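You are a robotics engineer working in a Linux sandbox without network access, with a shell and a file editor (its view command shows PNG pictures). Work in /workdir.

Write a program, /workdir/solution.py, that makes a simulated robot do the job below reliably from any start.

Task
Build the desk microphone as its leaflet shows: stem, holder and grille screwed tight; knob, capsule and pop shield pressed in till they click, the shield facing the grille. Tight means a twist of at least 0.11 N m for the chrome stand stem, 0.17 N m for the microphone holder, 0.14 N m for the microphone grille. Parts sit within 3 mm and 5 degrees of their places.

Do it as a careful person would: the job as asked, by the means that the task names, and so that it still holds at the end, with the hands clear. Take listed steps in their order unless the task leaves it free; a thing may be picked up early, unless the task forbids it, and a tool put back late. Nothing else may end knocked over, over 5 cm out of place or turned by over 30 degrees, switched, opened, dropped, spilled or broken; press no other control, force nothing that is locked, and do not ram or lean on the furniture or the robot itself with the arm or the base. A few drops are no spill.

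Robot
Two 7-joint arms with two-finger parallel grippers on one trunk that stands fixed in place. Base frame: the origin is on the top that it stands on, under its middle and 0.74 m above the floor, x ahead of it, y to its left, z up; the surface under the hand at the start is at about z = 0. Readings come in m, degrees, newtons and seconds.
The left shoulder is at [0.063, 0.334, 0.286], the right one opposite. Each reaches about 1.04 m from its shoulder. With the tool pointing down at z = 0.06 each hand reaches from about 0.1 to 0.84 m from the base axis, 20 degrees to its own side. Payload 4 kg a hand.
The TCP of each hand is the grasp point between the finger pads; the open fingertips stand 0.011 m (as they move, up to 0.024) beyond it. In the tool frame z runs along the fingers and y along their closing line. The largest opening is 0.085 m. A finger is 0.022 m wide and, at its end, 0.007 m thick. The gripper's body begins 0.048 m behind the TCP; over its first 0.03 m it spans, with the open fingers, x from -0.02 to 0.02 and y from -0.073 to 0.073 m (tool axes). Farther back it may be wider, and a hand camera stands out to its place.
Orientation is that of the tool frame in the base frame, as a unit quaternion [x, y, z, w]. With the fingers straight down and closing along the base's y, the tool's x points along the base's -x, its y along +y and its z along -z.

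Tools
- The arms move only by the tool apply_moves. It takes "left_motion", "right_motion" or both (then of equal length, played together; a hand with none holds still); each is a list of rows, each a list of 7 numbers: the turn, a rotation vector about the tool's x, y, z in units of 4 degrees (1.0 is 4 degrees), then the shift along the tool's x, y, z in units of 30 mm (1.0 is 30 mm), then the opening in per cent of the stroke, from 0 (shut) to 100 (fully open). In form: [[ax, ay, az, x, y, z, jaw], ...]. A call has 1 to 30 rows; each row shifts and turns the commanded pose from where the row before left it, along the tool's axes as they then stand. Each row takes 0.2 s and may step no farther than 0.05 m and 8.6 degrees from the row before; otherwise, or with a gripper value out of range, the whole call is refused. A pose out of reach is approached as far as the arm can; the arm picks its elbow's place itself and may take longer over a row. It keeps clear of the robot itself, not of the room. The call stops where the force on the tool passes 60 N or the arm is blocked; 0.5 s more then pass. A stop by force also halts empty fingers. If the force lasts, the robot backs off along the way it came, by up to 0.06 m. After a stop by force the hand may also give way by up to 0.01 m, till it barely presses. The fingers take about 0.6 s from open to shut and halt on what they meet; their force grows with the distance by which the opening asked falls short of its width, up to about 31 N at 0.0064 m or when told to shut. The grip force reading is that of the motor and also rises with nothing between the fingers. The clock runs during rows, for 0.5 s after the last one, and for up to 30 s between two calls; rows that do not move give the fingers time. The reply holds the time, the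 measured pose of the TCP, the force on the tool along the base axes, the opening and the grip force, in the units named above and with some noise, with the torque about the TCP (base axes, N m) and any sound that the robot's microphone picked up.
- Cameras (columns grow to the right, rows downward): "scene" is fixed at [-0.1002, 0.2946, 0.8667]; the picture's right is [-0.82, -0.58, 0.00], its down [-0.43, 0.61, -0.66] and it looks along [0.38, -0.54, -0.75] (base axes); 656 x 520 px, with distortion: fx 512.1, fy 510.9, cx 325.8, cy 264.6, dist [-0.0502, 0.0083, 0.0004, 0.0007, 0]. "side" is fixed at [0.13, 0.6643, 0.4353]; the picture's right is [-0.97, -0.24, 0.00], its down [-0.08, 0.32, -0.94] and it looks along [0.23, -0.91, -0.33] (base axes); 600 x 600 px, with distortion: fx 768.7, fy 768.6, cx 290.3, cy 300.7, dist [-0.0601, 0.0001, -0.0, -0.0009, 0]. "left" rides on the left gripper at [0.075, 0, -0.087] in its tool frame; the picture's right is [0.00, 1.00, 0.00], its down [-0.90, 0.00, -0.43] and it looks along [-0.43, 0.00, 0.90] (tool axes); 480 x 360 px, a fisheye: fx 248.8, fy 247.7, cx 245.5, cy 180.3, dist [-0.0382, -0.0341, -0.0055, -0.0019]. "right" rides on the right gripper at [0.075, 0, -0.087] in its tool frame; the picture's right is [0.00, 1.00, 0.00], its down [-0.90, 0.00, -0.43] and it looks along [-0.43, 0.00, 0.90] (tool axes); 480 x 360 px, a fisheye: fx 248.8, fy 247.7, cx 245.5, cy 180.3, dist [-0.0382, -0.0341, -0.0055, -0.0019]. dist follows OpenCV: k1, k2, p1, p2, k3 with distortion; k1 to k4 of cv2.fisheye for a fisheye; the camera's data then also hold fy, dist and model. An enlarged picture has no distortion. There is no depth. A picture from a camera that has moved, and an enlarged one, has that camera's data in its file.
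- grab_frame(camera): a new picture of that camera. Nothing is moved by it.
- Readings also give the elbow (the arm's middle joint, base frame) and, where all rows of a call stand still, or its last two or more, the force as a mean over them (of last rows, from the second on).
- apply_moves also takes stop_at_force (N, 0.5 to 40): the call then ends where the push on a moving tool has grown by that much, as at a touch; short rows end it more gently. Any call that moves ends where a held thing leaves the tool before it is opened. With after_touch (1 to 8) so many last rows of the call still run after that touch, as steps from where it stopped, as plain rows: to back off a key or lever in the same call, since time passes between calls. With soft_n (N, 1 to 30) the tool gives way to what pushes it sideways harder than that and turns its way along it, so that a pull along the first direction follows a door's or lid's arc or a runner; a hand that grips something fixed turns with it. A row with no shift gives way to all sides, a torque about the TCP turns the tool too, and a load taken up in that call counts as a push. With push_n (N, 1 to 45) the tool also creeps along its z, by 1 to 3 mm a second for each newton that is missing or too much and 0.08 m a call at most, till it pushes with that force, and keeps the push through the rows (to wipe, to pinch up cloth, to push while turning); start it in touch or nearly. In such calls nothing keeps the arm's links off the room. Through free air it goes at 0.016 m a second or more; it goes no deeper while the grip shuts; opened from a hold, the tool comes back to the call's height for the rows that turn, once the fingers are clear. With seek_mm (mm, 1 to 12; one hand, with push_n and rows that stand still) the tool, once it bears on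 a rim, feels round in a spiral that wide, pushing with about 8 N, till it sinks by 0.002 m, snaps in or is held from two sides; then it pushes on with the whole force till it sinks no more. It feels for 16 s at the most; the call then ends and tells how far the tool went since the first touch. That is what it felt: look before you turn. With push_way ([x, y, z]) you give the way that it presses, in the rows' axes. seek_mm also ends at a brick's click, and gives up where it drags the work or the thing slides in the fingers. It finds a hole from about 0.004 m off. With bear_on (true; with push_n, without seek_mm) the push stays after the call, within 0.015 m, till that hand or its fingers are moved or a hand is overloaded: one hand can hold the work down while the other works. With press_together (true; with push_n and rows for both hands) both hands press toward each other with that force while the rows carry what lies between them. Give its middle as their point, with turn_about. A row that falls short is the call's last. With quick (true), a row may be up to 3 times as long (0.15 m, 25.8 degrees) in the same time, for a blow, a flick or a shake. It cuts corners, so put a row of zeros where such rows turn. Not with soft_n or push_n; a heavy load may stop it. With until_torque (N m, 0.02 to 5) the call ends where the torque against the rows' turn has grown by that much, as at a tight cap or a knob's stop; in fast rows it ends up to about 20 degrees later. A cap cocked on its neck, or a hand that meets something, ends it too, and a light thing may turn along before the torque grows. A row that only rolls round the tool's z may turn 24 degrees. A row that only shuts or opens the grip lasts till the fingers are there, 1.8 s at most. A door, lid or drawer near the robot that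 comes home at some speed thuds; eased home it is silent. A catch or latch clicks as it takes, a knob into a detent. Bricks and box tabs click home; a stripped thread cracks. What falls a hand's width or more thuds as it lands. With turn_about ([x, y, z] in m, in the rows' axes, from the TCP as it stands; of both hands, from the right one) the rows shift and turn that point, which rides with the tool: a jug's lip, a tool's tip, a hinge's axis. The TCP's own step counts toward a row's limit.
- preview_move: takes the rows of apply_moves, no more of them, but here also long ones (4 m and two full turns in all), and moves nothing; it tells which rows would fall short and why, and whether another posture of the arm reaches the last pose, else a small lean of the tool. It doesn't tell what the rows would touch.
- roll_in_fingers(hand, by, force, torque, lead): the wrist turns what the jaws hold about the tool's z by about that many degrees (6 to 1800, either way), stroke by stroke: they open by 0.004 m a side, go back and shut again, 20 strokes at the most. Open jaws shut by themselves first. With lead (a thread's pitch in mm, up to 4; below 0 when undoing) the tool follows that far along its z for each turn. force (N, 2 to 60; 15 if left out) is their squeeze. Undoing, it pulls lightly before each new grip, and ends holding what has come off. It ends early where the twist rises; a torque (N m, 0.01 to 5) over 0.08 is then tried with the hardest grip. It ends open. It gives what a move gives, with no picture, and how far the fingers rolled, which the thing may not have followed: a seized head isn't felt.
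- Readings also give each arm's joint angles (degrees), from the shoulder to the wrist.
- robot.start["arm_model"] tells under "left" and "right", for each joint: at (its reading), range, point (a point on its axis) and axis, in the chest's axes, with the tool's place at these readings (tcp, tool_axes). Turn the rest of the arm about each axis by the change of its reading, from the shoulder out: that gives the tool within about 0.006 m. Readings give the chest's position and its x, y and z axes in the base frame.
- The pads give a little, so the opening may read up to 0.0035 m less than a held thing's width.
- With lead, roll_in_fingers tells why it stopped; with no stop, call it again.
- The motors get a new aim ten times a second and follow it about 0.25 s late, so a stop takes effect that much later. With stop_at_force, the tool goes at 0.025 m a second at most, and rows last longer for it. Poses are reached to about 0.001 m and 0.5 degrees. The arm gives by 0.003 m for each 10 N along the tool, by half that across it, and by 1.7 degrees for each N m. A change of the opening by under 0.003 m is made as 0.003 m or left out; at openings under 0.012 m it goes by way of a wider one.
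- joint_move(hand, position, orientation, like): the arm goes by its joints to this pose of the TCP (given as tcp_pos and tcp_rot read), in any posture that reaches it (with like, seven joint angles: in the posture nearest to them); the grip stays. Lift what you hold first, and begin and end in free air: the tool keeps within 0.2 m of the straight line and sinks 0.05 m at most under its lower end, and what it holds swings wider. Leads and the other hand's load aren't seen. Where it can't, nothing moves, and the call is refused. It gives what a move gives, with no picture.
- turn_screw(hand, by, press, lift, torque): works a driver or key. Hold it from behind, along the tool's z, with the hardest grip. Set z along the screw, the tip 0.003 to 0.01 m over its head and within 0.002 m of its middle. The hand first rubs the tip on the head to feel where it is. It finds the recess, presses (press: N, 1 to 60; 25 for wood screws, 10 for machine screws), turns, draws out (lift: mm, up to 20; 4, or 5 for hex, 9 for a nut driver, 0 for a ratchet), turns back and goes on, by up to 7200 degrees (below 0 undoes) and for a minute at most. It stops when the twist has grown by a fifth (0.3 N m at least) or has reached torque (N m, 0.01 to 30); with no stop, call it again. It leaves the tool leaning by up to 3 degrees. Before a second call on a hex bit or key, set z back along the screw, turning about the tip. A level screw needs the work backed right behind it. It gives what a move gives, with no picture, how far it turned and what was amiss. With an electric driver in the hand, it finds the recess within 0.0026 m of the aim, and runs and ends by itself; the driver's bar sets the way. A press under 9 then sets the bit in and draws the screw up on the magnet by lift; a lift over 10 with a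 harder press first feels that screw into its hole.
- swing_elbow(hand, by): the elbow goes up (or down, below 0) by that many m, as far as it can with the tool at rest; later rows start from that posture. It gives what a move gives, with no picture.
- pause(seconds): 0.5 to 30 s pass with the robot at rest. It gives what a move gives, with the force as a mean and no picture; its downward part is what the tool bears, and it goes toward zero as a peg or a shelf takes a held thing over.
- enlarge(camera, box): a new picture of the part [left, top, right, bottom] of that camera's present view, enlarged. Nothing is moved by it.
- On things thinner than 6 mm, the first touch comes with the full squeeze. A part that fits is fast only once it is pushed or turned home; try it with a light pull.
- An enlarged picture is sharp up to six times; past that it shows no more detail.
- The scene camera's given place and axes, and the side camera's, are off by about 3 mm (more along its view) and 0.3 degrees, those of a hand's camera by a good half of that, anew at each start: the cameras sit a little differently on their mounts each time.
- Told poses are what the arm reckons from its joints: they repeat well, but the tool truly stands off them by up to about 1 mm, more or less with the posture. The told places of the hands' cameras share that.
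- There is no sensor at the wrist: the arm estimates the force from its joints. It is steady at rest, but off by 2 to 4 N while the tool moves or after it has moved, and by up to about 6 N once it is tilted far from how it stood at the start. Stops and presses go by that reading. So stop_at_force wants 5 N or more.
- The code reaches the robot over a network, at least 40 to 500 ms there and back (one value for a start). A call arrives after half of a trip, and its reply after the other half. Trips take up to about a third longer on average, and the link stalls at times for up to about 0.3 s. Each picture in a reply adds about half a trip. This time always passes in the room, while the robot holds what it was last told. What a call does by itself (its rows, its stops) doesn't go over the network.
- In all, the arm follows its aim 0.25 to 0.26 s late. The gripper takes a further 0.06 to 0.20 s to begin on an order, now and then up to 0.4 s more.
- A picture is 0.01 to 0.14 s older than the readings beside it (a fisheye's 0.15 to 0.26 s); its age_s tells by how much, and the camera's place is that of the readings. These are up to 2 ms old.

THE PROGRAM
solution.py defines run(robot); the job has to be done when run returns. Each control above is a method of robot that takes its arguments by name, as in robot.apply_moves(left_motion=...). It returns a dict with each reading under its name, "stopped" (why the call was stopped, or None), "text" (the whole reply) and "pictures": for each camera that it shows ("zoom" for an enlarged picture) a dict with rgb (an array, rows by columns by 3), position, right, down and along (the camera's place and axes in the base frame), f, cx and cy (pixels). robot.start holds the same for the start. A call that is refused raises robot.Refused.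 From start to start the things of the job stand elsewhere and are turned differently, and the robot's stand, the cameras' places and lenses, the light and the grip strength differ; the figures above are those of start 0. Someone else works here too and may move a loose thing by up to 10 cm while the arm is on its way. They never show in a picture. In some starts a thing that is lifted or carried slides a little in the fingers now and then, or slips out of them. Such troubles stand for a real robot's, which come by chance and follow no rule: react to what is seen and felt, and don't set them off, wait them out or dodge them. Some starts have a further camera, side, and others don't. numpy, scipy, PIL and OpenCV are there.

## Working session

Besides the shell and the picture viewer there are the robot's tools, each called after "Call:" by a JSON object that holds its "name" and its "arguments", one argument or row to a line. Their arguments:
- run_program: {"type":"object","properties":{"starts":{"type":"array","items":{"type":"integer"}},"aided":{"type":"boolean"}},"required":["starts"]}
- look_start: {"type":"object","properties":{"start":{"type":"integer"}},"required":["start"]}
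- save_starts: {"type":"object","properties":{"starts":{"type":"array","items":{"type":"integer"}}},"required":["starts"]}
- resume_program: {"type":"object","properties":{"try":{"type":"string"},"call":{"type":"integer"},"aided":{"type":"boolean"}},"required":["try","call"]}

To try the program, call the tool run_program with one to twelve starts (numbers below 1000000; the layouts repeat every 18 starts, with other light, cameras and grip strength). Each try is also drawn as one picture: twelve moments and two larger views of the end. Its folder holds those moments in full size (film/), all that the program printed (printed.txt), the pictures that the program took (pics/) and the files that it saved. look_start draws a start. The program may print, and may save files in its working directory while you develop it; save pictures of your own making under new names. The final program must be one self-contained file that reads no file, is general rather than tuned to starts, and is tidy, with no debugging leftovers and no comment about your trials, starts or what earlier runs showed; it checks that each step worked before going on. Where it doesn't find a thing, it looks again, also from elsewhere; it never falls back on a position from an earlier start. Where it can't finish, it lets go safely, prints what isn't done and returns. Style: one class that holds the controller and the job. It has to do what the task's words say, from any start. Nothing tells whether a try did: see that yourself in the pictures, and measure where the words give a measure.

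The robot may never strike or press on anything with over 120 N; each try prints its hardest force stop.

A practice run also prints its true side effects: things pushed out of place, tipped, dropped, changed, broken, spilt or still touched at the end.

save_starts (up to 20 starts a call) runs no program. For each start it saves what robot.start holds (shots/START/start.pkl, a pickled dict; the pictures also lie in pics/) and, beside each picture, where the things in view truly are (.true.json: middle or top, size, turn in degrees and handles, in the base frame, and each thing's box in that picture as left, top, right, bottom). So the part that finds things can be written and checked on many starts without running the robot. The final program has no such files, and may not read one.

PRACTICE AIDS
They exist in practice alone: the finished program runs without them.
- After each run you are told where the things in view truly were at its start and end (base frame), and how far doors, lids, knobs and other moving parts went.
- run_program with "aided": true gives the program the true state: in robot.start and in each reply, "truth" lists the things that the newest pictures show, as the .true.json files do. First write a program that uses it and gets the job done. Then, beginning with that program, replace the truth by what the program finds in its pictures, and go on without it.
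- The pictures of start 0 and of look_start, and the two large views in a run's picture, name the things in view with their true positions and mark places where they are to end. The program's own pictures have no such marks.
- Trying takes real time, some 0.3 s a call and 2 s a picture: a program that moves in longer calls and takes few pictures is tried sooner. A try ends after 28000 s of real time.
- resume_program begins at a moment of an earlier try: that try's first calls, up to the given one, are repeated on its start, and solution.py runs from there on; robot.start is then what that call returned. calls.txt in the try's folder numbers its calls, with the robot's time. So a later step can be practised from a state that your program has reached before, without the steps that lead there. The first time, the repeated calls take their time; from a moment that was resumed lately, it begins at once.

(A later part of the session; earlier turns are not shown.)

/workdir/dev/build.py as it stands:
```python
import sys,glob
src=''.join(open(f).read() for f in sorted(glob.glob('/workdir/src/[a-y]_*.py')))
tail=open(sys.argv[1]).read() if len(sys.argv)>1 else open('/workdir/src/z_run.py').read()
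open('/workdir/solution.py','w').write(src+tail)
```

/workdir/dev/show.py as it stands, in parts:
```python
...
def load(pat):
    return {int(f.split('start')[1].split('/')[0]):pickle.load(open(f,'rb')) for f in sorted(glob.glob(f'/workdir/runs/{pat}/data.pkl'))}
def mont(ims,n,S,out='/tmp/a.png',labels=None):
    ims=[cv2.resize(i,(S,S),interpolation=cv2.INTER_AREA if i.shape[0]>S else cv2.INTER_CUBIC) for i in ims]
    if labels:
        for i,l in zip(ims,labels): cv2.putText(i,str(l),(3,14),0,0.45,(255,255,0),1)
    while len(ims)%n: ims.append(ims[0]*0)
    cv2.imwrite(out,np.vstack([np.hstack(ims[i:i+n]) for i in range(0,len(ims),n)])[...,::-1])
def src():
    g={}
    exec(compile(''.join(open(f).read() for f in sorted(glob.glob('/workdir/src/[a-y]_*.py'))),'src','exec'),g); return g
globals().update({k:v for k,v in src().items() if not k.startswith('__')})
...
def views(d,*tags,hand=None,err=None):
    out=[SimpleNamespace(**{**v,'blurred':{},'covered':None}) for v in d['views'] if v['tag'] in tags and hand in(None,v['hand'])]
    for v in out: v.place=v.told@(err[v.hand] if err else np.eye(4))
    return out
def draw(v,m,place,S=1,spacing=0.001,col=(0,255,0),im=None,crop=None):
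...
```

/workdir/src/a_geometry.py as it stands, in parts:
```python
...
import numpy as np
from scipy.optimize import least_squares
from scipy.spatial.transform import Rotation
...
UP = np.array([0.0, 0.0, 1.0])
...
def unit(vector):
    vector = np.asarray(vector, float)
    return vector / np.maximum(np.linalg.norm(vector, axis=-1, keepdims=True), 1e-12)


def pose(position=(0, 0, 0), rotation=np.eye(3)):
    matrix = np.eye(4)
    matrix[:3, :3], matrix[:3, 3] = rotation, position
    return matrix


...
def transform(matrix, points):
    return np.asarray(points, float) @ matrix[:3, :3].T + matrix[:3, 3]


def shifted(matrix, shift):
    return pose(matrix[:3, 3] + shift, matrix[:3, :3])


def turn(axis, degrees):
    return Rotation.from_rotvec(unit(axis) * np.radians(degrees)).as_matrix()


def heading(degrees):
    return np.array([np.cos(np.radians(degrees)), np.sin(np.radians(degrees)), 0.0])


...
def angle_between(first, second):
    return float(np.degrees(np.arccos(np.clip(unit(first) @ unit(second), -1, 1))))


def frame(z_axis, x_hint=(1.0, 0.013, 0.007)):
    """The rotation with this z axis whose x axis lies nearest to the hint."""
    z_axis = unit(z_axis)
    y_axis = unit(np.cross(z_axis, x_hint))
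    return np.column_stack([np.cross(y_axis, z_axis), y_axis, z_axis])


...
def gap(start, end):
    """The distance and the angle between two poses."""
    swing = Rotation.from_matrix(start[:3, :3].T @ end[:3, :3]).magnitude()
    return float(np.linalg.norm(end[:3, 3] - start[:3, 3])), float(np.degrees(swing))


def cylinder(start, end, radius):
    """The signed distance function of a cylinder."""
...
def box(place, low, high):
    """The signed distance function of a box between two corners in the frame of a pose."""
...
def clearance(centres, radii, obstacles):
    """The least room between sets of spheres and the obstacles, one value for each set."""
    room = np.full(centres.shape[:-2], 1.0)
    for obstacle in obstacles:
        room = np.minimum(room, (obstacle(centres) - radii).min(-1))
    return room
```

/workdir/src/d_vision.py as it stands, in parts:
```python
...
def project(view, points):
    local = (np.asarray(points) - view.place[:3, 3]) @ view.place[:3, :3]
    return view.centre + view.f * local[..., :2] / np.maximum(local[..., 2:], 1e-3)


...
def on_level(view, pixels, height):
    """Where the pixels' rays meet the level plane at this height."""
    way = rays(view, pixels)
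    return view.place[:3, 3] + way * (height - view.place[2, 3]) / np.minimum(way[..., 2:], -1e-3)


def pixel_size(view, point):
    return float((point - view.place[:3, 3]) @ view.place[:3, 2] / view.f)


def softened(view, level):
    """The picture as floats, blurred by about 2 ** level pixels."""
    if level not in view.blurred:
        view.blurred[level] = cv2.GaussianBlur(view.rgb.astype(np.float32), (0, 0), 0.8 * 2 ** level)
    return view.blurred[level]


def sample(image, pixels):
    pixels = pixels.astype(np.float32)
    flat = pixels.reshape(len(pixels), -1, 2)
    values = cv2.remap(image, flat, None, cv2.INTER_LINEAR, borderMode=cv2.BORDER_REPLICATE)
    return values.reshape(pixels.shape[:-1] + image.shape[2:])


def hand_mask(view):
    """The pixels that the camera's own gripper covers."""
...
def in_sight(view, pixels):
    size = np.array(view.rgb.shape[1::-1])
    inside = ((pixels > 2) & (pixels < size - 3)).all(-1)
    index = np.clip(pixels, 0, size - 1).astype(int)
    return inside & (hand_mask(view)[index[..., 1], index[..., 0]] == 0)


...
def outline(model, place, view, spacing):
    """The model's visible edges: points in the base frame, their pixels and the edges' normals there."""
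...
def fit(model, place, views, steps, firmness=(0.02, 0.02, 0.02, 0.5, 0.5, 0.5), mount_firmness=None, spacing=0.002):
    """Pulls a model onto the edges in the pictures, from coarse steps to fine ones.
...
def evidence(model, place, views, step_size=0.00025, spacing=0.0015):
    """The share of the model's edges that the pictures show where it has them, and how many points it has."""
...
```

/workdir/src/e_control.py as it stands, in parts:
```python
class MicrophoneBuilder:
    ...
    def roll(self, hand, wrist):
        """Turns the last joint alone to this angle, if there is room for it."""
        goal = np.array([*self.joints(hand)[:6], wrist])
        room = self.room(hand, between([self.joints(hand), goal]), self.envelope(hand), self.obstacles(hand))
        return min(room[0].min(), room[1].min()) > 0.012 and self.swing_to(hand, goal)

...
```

```bash
cd /workdir && cat > src/c_parts.py <<'E'


# ---------------------------------------------------------------- the things

def lathe(*profile, painted=()):
    """A solid of revolution from (radius, height) corners in mm, listed from its foot round the outside."""
    profile = np.array(profile, float) / 1000
    radius, height = profile.max(0)
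    solid = np.zeros((int(height / 1e-4) + 3, int(radius / 1e-4) + 8), np.uint8)
    mirrored = np.where(profile[:, :1] == 0, profile - [5e-4, 0], profile)
    cv2.fillPoly(solid, [np.round((mirrored / 1e-4 + [5, 1]) * 16).astype(np.int32)], 1, shift=4)
    solid = cv2.erode(solid, np.ones((3, 3), np.uint8), borderValue=0)[1:, 5:]
    solid[:, :2] = solid[:, 2:3]
    before, after = unit(profile - np.roll(profile, 1, 0)), unit(np.roll(profile, -1, 0) - profile)
    rims = np.column_stack([profile, before, after])[profile[:, 0] > 0]
    rims = np.vstack([rims] + [[r / 1000, z / 1000, 1, 0, 0, 1] for r, z in painted])
    return SimpleNamespace(profile=profile, radius=radius, height=height, solid=solid.astype(bool), rims=rims)


def rounded(radius, height, fillet):
    """The corners of a rounded upper edge."""
    return [(radius - fillet * (1 - np.cos(a)), height - fillet * (1 - np.sin(a)))
            for a in np.radians(np.linspace(0, 90, 6))]


def loop(*corners):
    return [(corners[k - 1], corners[k]) for k in range(len(corners))]


def rectangle(half_x, half_y, z):
    return loop((-half_x, -half_y, z), (half_x, -half_y, z), (half_x, half_y, z), (-half_x, half_y, z))


def bulk(shape, count=60):
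    """Points spread evenly through a solid of revolution."""
    rows, columns = np.nonzero(shape.solid)
    volume = np.cumsum(columns + 0.5)
    chosen = np.searchsorted(volume, (np.arange(count) + 0.5) / count * volume[-1])
    angles = np.radians(137.5) * np.arange(count)
    return 1e-4 * np.column_stack([columns[chosen] * np.cos(angles), columns[chosen] * np.sin(angles), rows[chosen]])


def model(colour, lathes=(), lines=(), middle=None, inside=None):
    """How a thing looks: its colour, and edges from solids of revolution, each at a pose, and straight lines."""
    lathes = [(shape, pose()) if hasattr(shape, "profile") else shape for shape in lathes]
    middle = np.array([0, 0, lathes[0][0].height / 2] if middle is None else middle, float)
    inside = transform(lathes[0][1], bulk(lathes[0][0])) if inside is None else np.array(inside, float)
    corners = [transform(offset, [(r, 0, z) for r, z in shape.profile]) for shape, offset in lathes] + list(lines)
    return SimpleNamespace(colour=colour, lathes=lathes, lines=list(lines), middle=middle, inside=inside,
                           size=float(np.linalg.norm(np.vstack(corners) - middle, axis=1).max()))


SHAPES = {
    "ring": lathe((21.55, 1), (22.5, 0), (27.9, 0), (27.9, 10.8), (27, 11.7), (21.55, 11.7)),
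    "body": lathe((0, 0), (19.8, 0), (20.9, 1.1), (20.9, 85), (16.75, 85), (16.75, 92), (15.8, 93), (5.7, 93),
                  (4.3, 91.2), (4.3, 83), (0, 83), painted=[(20.9, 78), (20.9, 81)]),
    "knob": lathe((0, 11), (3.2, 11), (3.2, 1.4), (4.5, 0), (11, 0), (11, 16), (10, 17), (0, 17)),
    "capsule": lathe((0, 0), (2.8, 0), (3.9, 1.3), (3.9, 8), (11.1, 8), (11.1, 12), (12.2, 12), (12.2, 26.3),
                     (11.5, 27), (0, 27), painted=[(9.9, 27.3)]),
    "holder": lathe((0, 11), (4.9, 11), (4.9, 1.4), (6.2, 0), (13.9, 0), (13.9, 6), (25.4, 13), (25.4, 46),
                    (23.1, 46), (21.25, 44), (21.25, 16), (0, 16)),
    "grille": lathe((0, 48), (17.3, 38), (17.3, 1), (18.3, 0), (21.1, 0), (21.1, 10.1), (20.3, 10.1), (20.3, 37),
                    (19.6, 41), (17.6, 44.8), (14, 48.2), (8, 51), (0, 52)),
    "stem": lathe((0, 13), (4.9, 13), (4.9, 1.4), (6.2, 0), (10.5, 0), (10.5, 16), (9, 18.2), (9, 55), (4.75, 55),
                  (4.75, 62.7), (3.9, 64), (0, 64)),
}
COLOURS = dict(ring="orange", body="teal", knob="orange", capsule="gold", holder="black", grille="metal", stem="metal")
MODELS = {name: model(COLOURS[name], [shape]) for name, shape in SHAPES.items()}

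BOARD_TOP, BASE_TOP, DISC_AT = 0.012, 0.02, 0.198
STUD_AT, SHAFT_AT, SOCKET_AT = np.array([[0, 0, BASE_TOP], [-0.04, -0.052, BASE_TOP], [-0.062, 0, BASE_TOP]])
BASE_ON_BOARD, STAND_AT = np.array([[0.015, 0, BOARD_TOP], [0.055, -0.235, BOARD_TOP]])
LEAFLET_SLOPE = pose(rotation=turn((0, 1, 0), 30))
MODELS["base"] = model("black", [
    lathe((0, 0), (79.9, 0), *rounded(79.9, 20, 4), (0, 20)),
    (lathe((0, 0), (4.75, 0), (4.75, 8), (4.5, 10.5), (4, 12), (0, 12)), pose(STUD_AT)),
    (lathe((0, 2), (3, 2), (3, 10.2), (2.2, 11), (0, 11)), pose(SHAFT_AT)),
    (lathe((0, 0), (4.3, 0), (4.3, 0.01), (0, 0.01)), pose(SOCKET_AT - 0.0015 * UP))], middle=STUD_AT)
MODELS["shield"] = model("black", [
    (lathe((0, 2.9), (30.9, 2.9), (30.9, 0), (35.9, 0), (35.9, 6), (30.9, 6), (30.9, 3.1), (0, 3.1)),
     pose((-0.003, 0, DISC_AT), frame((1, 0, 0), UP))),
    lathe((0, 13.5), (6, 13.5), (7.4, 15), *rounded(7.4, 50, 2), (3.4, 50), (3.4, 162), (0, 162))], middle=(0, 0, 0.117))
MODELS["board"] = model("grey", lines=rectangle(0.11, 0.295, BOARD_TOP) + rectangle(0.115, 0.3, BOARD_TOP),
                        middle=(0, 0, 0), inside=[(x, y, BOARD_TOP) for x in (-0.1, 0.1) for y in np.linspace(-0.28, 0.28, 9)])
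MODELS["leaflet"] = model("paper", lines=[transform(LEAFLET_SLOPE, line) for line in loop(
    (0, -0.21, 0), (0, 0.21, 0), (0, 0.21, 0.3), (0, -0.21, 0.3))], middle=(0, 0, 0), inside=transform(
    LEAFLET_SLOPE, [(0, y, z) for y in np.linspace(-0.205, 0.205, 9) for z in (0.005, 0.05, 0.1, 0.15)]))


def middle_of(name, place):
    return transform(place, MODELS[name].middle)


def depth_below(name, rotation):
    """How far a part's lowest point lies under its middle when it is turned like this."""
    radii, heights = SHAPES[name].profile.T
    return float((radii * np.hypot(*rotation[:2, 2]) - (heights - MODELS[name].middle[2]) * rotation[2, 2]).max())


def resting(name, rotation, spot):
    """The pose of a part that is turned like this and has its lowest point at the spot's height."""
    return pose(spot + depth_below(name, rotation) * UP - rotation @ MODELS[name].middle, rotation)


def slices(name):
    """Foot, top and radius of each of the cylinders that make up a part."""
    starts, ends = SHAPES[name].profile, np.roll(SHAPES[name].profile, -1, 0)
    return [(a[1], b[1], max(a[0], b[0])) for a, b in zip(starts, ends) if b[1] > a[1] and a[0] + b[0] > 0]


def part_spheres(name, place):
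    """Rows of x, y, z and radius that cover the outside of a part."""
    circle = np.array([heading(a) for a in range(0, 360, 30)])
    if name == "shield":
        rows = [(0, 0, z, 0.0075 if 0.014 < z < 0.05 else 0.004) for z in np.arange(0.004, 0.165, 0.006)]
        rows += [(0, 0.031 * c, DISC_AT + 0.031 * s, 0.006) for c, s, _ in circle]
    else:
        shape = SHAPES[name]
        rows = [(*((max(r for low, high, r in slices(name) if low <= z <= high) - 0.002) * way + z * UP), 0.002)
                for z in np.linspace(0.002, shape.height - 0.002, int(shape.height / 0.012) + 2) for way in circle]
    rows = np.array(rows)
    return np.column_stack([transform(place, rows[:, :3]), rows[:, 3]])


def solids(name, place):
    """Distance functions that cover a thing."""
    def upright(foot, top, radius, x=0.0, y=0.0):
        return cylinder(*transform(place, [(x, y, foot), (x, y, top)]), radius)

    if name == "board":
        return [box(place, (-0.115, -0.3, 0), (0.115, 0.3, BOARD_TOP)), upright(0, 0.022, 0.005, -0.06, 0.145),
                box(place, (-0.08, -0.145, 0), (-0.06, -0.125, 0.022)), box(place, STAND_AT - 0.012, STAND_AT + 0.0135)]
    if name == "base":
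        return [upright(0, BASE_TOP, 0.08), upright(0, 0.032, 0.005), upright(0, 0.032, 0.005, *SHAFT_AT[:2])]
    if name == "leaflet":
        return [box(place @ LEAFLET_SLOPE, (0, -0.21, 0), (0.1, 0.21, 0.306)),
                box(place, (0.06, -0.21, 0), (0.2, 0.21, 0.1)), box(pose(place[:3, 3]), (0.235, -2, 0), (1, 2, 2))]
    if name == "shield":
        return [upright(0, 0.05, 0.0075), upright(0, 0.17, 0.004),
                cylinder(*transform(place, [(-0.003, 0, DISC_AT), (0.003, 0, DISC_AT)]), 0.036)]
    return [upright(0, SHAPES[name].height, SHAPES[name].radius)]
E
cat > src/dd_search.py <<'E'


# ---------------------------------------------------------------- finding things

def band(values, low, high, softness):
    return np.clip(np.minimum(values - low, high - values) / softness + 0.5, 0, 1)


def tint(view, colour):
    """How much each pixel looks like a surface of this colour, from 0 to 1."""
    hue, saturation, value = cv2.split(cv2.cvtColor(softened(view, 0) / 255, cv2.COLOR_RGB2HSV))
    plain = band(saturation, -1, 0.19, 0.08)
    if colour == "metal":
        grey = cv2.GaussianBlur(view.rgb.min(2).astype(np.float32), (0, 0), 0.6)
        contrast = np.abs(grey - cv2.GaussianBlur(grey, (0, 0), 2.5)) / (cv2.GaussianBlur(grey, (0, 0), 5) + 20)
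        return band(cv2.GaussianBlur(contrast * plain, (0, 0), 3), 0.04, 9, 0.06)
    return {"orange": band(hue, 8, 28, 4) * band(saturation, 0.53, 2, 0.1),
            "gold": band(hue, 39.5, 62, 4) * band(saturation, 0.27, 2, 0.1),
            "teal": band(hue, 160, 198, 8) * band(saturation, 0.22, 2, 0.1),
            "blue": band(hue, 200, 230, 6) * band(saturation, 0.33, 2, 0.1),
            "black": plain * band(value, -1, 0.42, 0.2), "grey": plain,
            "paper": plain * band(value, 0.48, 2, 0.2)}[colour].astype(np.float32)


def patch(view, point, cell, half):
    """The picture round a point, redrawn with pixels that are as wide as a cell there."""
    scale = pixel_size(view, point) / cell
    warp = np.column_stack([scale * np.eye(2), half - scale * project(view, point)])
    smooth = cv2.GaussianBlur(view.rgb, (0, 0), 0.4 / scale) if scale < 0.8 else view.rgb
    size = (2 * half + 1,) * 2
    return SimpleNamespace(rgb=cv2.warpAffine(smooth, warp, size, borderMode=cv2.BORDER_REPLICATE), f=view.f * scale,
                           centre=warp @ [*view.centre, 1], place=view.place, blurred={},
                           covered=cv2.warpAffine(hand_mask(view), warp, size, flags=cv2.INTER_NEAREST, borderValue=1))


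def edge_maps(view):
    """For eight directions, how clearly an edge that faces that way passes each pixel."""
    image = softened(view, 0)
    brightness = cv2.GaussianBlur(image.mean(2), (0, 0), 3) + 20
    right, down = (cv2.Sobel(image, cv2.CV_32F, dx, 1 - dx) / 8 for dx in (1, 0))
    contrast = [np.linalg.norm(right * c + down * s, axis=2) / brightness for c, s, _ in map(heading, np.arange(8) * 22.5)]
    maps = []
    for k in range(8):
        clear = np.maximum(contrast[k] - 1.5 * contrast[k - 4], 0).astype(np.float32)
        clear = cv2.GaussianBlur(clear / (clear + 0.06), (0, 0), 0.7)
        maps.append(1.5 * (clear - 0.5 * cv2.GaussianBlur(clear, (0, 0), 4)))
    return np.array(maps)


def matches(model, places, views, span):
    """Each pose slid level by up to a span to where it best explains the pictures, with a score; the best first."""
    cell = min(max(model.size / 32, 0.0006), 0.002)
    reach = int(span / cell)
    shifts = cell * np.stack(np.meshgrid(*[np.arange(-reach, reach + 1)] * 2, [0]), -1).reshape(-1, 3)
    point = np.mean([transform(place, model.middle) for place in places], 0)
    scores = np.zeros((len(places), len(shifts)))
    for view in views:
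        small = patch(view, point, cell, int((1.25 * model.size + span) / cell) + 12)
        maps = np.concatenate([edge_maps(small), tint(small, model.colour)[None]]) * (small.covered == 0)
        margin = reach + 4
        windows = sliding_window_view(np.pad(maps, ((0, 0), (margin, margin), (margin, margin))).astype(np.float32),
                                      (2 * margin + 1,) * 2, (1, 2))
        small.covered = np.zeros_like(small.covered)
        for place, score in zip(places, scores):
            _, pixels, normals = outline(model, place, small, 3 * cell)
            ways = np.round(np.arctan2(normals[:, 1], normals[:, 0]) * 8 / np.pi).astype(int) % 8
            pixels = np.round(pixels).astype(int)
            inside = np.clip(np.round(project(small, transform(place, model.inside))), 0, len(small.rgb) - 1).astype(int)
            found = windows[ways, pixels[:, 1], pixels[:, 0]].sum(0) / max(len(ways), 10)
            found *= 0.3 + 0.7 * np.sqrt(windows[8, inside[:, 1], inside[:, 0]].mean(0))
            middle = transform(place, model.middle)
            moved = project(small, middle + shifts) - project(small, middle) + margin
            score += sample(found.astype(np.float32), moved.reshape(2 * reach + 1, -1, 2)).ravel() / len(views)
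    ranked = np.argsort(-scores.max(1))
    return [(scores[k].max(), shifted(places[k], shifts[scores[k].argmax()])) for k in ranked]


def likeness(model, place, views):
    """How well a thing at this pose explains the pictures, by its edges and its colour, from 0 to 1."""
    colours, middle = [], transform(place, model.middle)
    for view in views:
        small = patch(view, middle, 0.0007, int(model.size / 0.0007) + 12)
        pixels = project(small, transform(place, model.inside))
        colours += list(sample(tint(small, model.colour), pixels)[in_sight(small, pixels), 0])
    if len(colours) < 5:
        return 0.0
    step = max(0.00025, 0.8 * min(pixel_size(view, middle) for view in views))
    return evidence(model, place, views, step)[0] * min(0.25 + 1.5 * np.mean(colours), 1)


def hidden(eye, points, obstacles):
    """Which points an obstacle hides from the eye."""
    trail = points[:, None] + unit(eye - points)[:, None] * np.arange(0, 0.34, 0.004)[:, None]
    trail = np.where(trail[..., 2:] < eye[2], trail, points[:, None])
    return clearance(trail, 0.0, obstacles) < 0


def sightings(model, views, height, obstacles):
    """Points at this height where the pictures show a blot of a thing's colour and size; the clearest first."""
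    found = []
    for view in views:
        width = 0.4 * model.size / pixel_size(view, on_level(view, view.centre, height))
        shrink = max(int(width / 3), 1)
        shown = cv2.blur(tint(view, model.colour) * (cv2.dilate(hand_mask(view), np.ones((9, 9))) == 0), (shrink, shrink))
        shown = shown[shrink // 2::shrink, shrink // 2::shrink]
        blots = cv2.GaussianBlur(shown, (0, 0), width / shrink) - 0.7 * cv2.GaussianBlur(shown, (0, 0), 3 * width / shrink)
        rows, columns = np.nonzero((blots == cv2.dilate(blots, np.ones((7, 7)))) & (blots > 0.03))
        points = on_level(view, np.column_stack([columns, rows]) * shrink + shrink // 2, height)
        if len(points):
            free = ~hidden(view.place[:3, 3], points, obstacles)
            found += list(zip(blots[rows, columns][free], points[free]))
    points = []
    for _, point in sorted(found, key=lambda entry: -entry[0]):
        if all(np.linalg.norm(point - other) > 0.5 * model.size + 0.008 for other in points):
            points.append(point)
    return points


def facing(views, point, obstacles=(), most=3):
    """Of the pictures that show the point, a few from different places."""
    def off_centre(view):
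        return np.linalg.norm(project(view, point) - np.array(view.rgb.shape[1::-1]) / 2)

    chosen = []
    for view in sorted(views, key=off_centre):
        if (in_sight(view, project(view, point[None]))[0] and not hidden(view.place[:3, 3], point[None], obstacles)[0]
                and all(gap(view.place, other.place)[0] > 0.02 for other in chosen)):
            chosen.append(view)
    return chosen[:most]


def attitudes(name):
    """The ways that a part may rest: on its foot, on its head, on its side, or leaning on an edge."""
    tilts = [(0, 1), (180, 1), (90, 40)]
    tilts += {"ring": [(20, 10), (160, 10)], "stem": [(75, 30), (105, 30)]}.get(name, [])
    return [frame(np.cos(np.radians(tilt)) * UP + np.sin(np.radians(tilt)) * heading(way), UP + 0.01 * heading(0))
            for tilt, count in tilts for way in np.arange(count) * 360 / count]


def steps_for(views, point, coarsest):
    finest = max(0.00018, 0.7 * min(pixel_size(view, point) for view in views))
    return [*np.geomspace(max(coarsest, finest), finest, 3), finest]


def part_near(name, point, views, levels, span):
    """The best pose of a part that rests near a point on one of these levels, and its likeness."""
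    model = MODELS[name]
    places = [resting(name, rotation, [*point[:2], level]) for rotation in attitudes(name) for level in levels]
    tried, best = [], (0.0, None)
    for _, place in matches(model, places, views, span):
        if all(angle_between(place[:3, 2], other[:3, 2]) > 12 or abs(place[2, 3] - other[2, 3]) > 0.006 for other in tried):
            tried.append(place)
            place = fit(model, place, views, steps_for(views, point, model.size / 70), (0.002,) * 3 + (0.1, 0.1, 1e-5))
            best = max(best, (likeness(model, place, views), place), key=lambda entry: entry[0])
        if len(tried) == 4:
            break
    return best
E
sed -i 's/^from scipy.optimize import least_squares/from numpy.lib.stride_tricks import sliding_window_view/' src/a_geometry.py
python3 - <<'E'
s=open('/workdir/src/d_vision.py').read()
s=s.replace("    return values.reshape(pixels.shape[:-1] + image.shape[2:])","    return values.reshape(pixels.shape[:-1] + (-1,))")
open('/workdir/src/d_vision.py','w').write(s)
E
ls src; sed -i "s#src/\[a-y\]_\*.py#src/[a-y]*_*.py#" dev/show.py dev/build.py
cat > /tmp/t10.py <<'E'
import sys,time; sys.path.insert(0,'/workdir/dev')
from show import *
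D=load('00[78]*'); E=pickle.load(open('/workdir/dev/err.pkl','rb')); half=int(sys.argv[1]); res=[]
for s,d in list(D.items())[half::2]:
    T=d['truth']; V=views(d,'survey',err=E[s]); t0=time.time()
    b=pose(np.array(T['board']['centre'])*[1,1,0]); R=turn(UP,T['leaflet']['yaw']+90)
    obs=solids('base',shifted(b,BASE_ON_BOARD))+solids('leaflet',pose(np.array(T['leaflet']['centre'])*[1,1,0]-0.0965*R[:,0],R))+solids('shield',shifted(b,STAND_AT))
    obs+=[cylinder((0,0,0),(0,0,0.075),0.052),box(pose(),(-0.12,-0.032,0.07),(0.072,0.032,0.11))]+[cylinder((0.063,y,0),(0.063,y,0.34),0.052) for y in(-0.334,0.334)]
    line=f'{s}: '
    for n in SHAPES:
        c=np.array(T[n]['centre']); out=[]
        for p in sightings(MODELS[n],V,0.006+SHAPES[n].radius*0.7,obs)[:3]:
            W=facing(V,p,obs)
            if not W: continue
            sc,P=part_near(n,p,W,(0,0.012),0.012+0.5*MODELS[n].size); out.append((sc,P,W))
        k=int(np.argmax([o[0] for o in out])); sc,P,W=out[k]; e=np.linalg.norm(middle_of(n,P)-c)*1000; dt=angle_between(P[:3,2],UP)-T[n]['tilt']
        other=max([o[0] for o in out if np.linalg.norm(middle_of(n,o[1])-c)>0.03]+[0])
        line+=f"{n[:4]} {k} {sc:.2f}/{other:.2f} {e:.0f} {dt:.0f}{'!!' if e>3.5 or abs(dt)>6 else ''} | "
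        obs=obs+solids(n,P); res.append((s,n,P))
    print(line,round(time.time()-t0),flush=True)
pickle.dump(res,open(f'/tmp/res{half}.pkl','wb'))
E
export OMP_NUM_THREADS=1 OPENBLAS_NUM_THREADS=1; python3 /tmp/t10.py 0 > /tmp/o1 2>&1 & python3 /tmp/t10.py 1 > /tmp/o2 2>&1; wait; cat /tmp/o1 /tmp/o2
```

```text
a_geometry.py
b_arm.py
c_parts.py
d_vision.py
dd_search.py
e_control.py
0: ring 1 0.71/0.28 4 178!! | body 0 0.62/0.00 3 0 | knob 0 0.83/0.30 1 4 | caps 0 0.56/0.16 4 16!! | hold 0 0.62/0.35 2 1 | gril 0 0.68/0.57 2 -2 | stem 1 0.46/0.29 1 0 |  7
10: ring 2 0.69/0.18 1 0 | body 0 0.56/0.00 11 180!! | knob 0 0.87/0.32 3 -16!! | caps 0 0.41/0.14 4 1!! | hold 0 0.48/0.22 0 2 | gril 0 0.69/0.37 3 -0 | stem 0 0.42/0.05 4 -2!! |  8
4: ring 0 0.64/0.09 3 177!! | body 1 0.58/0.00 3 0 | knob 0 0.80/0.00 2 1 | caps 0 0.66/0.10 2 -1 | hold 0 0.67/0.15 2 1 | gril 0 0.57/0.41 2 0 | stem 1 0.38/0.38 224 -86!! |  10
21: ring 2 0.65/0.18 2 2 | body 0 0.53/0.00 1 0 | knob 0 0.75/0.32 2 4 | caps 0 0.56/0.00 1 3 | hold 1 0.55/0.55 372 88!! | gril 1 0.51/0.42 1 -3 | stem 1 0.45/0.12 5 0!! |  7
24: ring 2 0.64/0.10 2 1 | body 0 0.49/0.00 5 -1!! | knob 0 0.73/0.18 2 3 | caps 0 0.41/0.05 3 8!! | hold 0 0.58/0.26 2 1 | gril 1 0.47/0.47 475 -9!! | stem 0 0.43/0.43 367 -8!! |  9
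27: ring 1 0.78/0.16 1 177!! | body 0 0.53/0.00 2 -1 | knob 0 0.86/0.00 2 2 | caps 0 0.61/0.04 2 1 | hold 0 0.68/0.42 1 0 | gril 2 0.51/0.51 545 -7!! | stem 2 0.37/0.37 445 -22!! |  8
30: ring 2 0.79/0.15 3 4 | body 0 0.64/0.00 2 0 | knob 0 0.47/0.34 2 14!! | caps 0 0.45/0.10 1 5 | hold 0 0.46/0.20 1 2 | gril 1 0.51/0.44 1 -0 | stem 0 0.39/0.39 767 -14!! |  7
32: ring 1 0.67/0.15 2 -0 | body 0 0.49/0.00 1 0 | knob 0 0.81/0.00 1 2 | caps 0 0.48/0.00 2 2 | hold 0 0.56/0.00 6 1!! | gril 0 0.55/0.34 2 -4 | stem 1 0.15/0.15 451 0!! |  5
34: ring 1 0.77/0.15 2 1 | body 0 0.52/0.00 2 -1 | knob 0 0.73/0.33 1 1 | caps 0 0.62/0.11 2 -1 | hold 0 0.50/0.31 1 0 | gril 0 0.60/0.39 2 -2 | stem 1 0.36/0.36 444 -1!! |  7
1: ring 0 0.78/0.08 2 138!! | body 0 0.61/0.00 1 0 | knob 0 0.77/0.14 2 1 | caps 0 0.57/0.09 5 11!! | hold 0 0.51/0.10 1 0 | gril 1 0.64/0.43 2 -1 | stem 0 0.33/0.33 514 -9!! |  8
2: ring 1 0.70/0.21 2 -0 | body 0 0.47/0.00 3 -1 | knob 0 0.84/0.16 2 1 | caps 0 0.48/0.10 9 174!! | hold 0 0.57/0.29 2 1 | gril 0 0.52/0.45 3 -4 | stem 0 0.40/0.26 3 0 |  7
7: ring 1 0.61/0.14 2 1 | body 0 0.63/0.00 2 0 | knob 0 0.68/0.00 2 3 | caps 0 0.43/0.00 2 3 | hold 0 0.66/0.00 2 -0 | gril 0 0.47/0.37 2 -2 | stem 1 0.32/0.32 380 -9!! |  7
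23: ring 2 0.68/0.14 2 3 | body 0 0.46/0.00 1 -0 | knob 0 0.78/0.14 1 12!! | caps 1 0.47/0.13 1 6!! | hold 0 0.51/0.28 2 1 | gril 0 0.62/0.46 2 -2 | stem 1 0.26/0.26 485 -6!! |  9
26: ring 0 0.64/0.11 2 -0 | body 0 0.61/0.00 2 0 | knob 0 0.74/0.00 2 10!! | caps 0 0.43/0.15 1 1 | hold 0 0.37/0.24 2 0 | gril 2 0.47/0.47 436 -8!! | stem 2 0.40/0.17 5 -5!! |  8
29: ring 1 0.68/0.20 1 0 | body 0 0.57/0.00 7 179!! | knob 0 0.81/0.30 2 4 | caps 0 0.44/0.00 1 4 | hold 0 0.59/0.40 2 0 | gril 0 0.45/0.45 378 -10!! | stem 0 0.32/0.23 10 1!! |  8
31: ring 2 0.73/0.21 1 2 | body 0 0.53/0.00 1 0 | knob 2 0.80/0.16 1 3 | caps 0 0.56/0.10 1 1 | hold 0 0.62/0.31 1 0 | gril 0 0.66/0.51 2 -5 | stem 1 0.40/0.35 1 -0 |  8
33: ring 2 0.81/0.12 0 5 | body 0 0.57/0.00 1 -1 | knob 0 0.69/0.10 2 2 | caps 0 0.48/0.13 9 175!! | hold 0 0.53/0.15 2 -1 | gril 1 0.58/0.24 1 -1 | stem 0 0.20/0.20 425 -11!! |  8
35: ring 1 0.77/0.13 1 1 | body 0 0.52/0.00 1 1 | knob 0 0.67/0.08 2 7!! | caps 0 0.44/0.00 1 2 | hold 1 0.47/0.15 1 1 | gril 1 0.55/0.55 423 -8!! | stem 2 0.34/0.34 970 -3!! |  7
```

```bash
cd /workdir && cat > /tmp/t11.py <<'E'
import sys,time; sys.path.insert(0,'/workdir/dev')
from show import *
D=load('00[78]*'); E=pickle.load(open('/workdir/dev/err.pkl','rb')); res=pickle.load(open('/tmp/res0.pkl','rb'))+pickle.load(open('/tmp/res1.pkl','rb'))
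ims=[];lab=[]
for s,n,P in res:
    c=np.array(D[s]['truth'][n]['centre']); V=views(D[s],'survey',err=E[s])
    if n in('stem','grille') and np.linalg.norm(middle_of(n,P)-c)>0.02 and len(ims)<48:
        for p in (middle_of(n,P),c):
            q=patch(facing(V,p)[0],p,0.0007,70); ims.append(draw(q,MODELS[n],P,2,0.003)); ims.append((np.dstack([tint(q,'metal')]*3)*255).astype(np.uint8)); lab+=[f'{s}{n}','']
mont(ims,8,200,labels=lab)
E
python3 /tmp/t11.py
```

```text
(no output)
```

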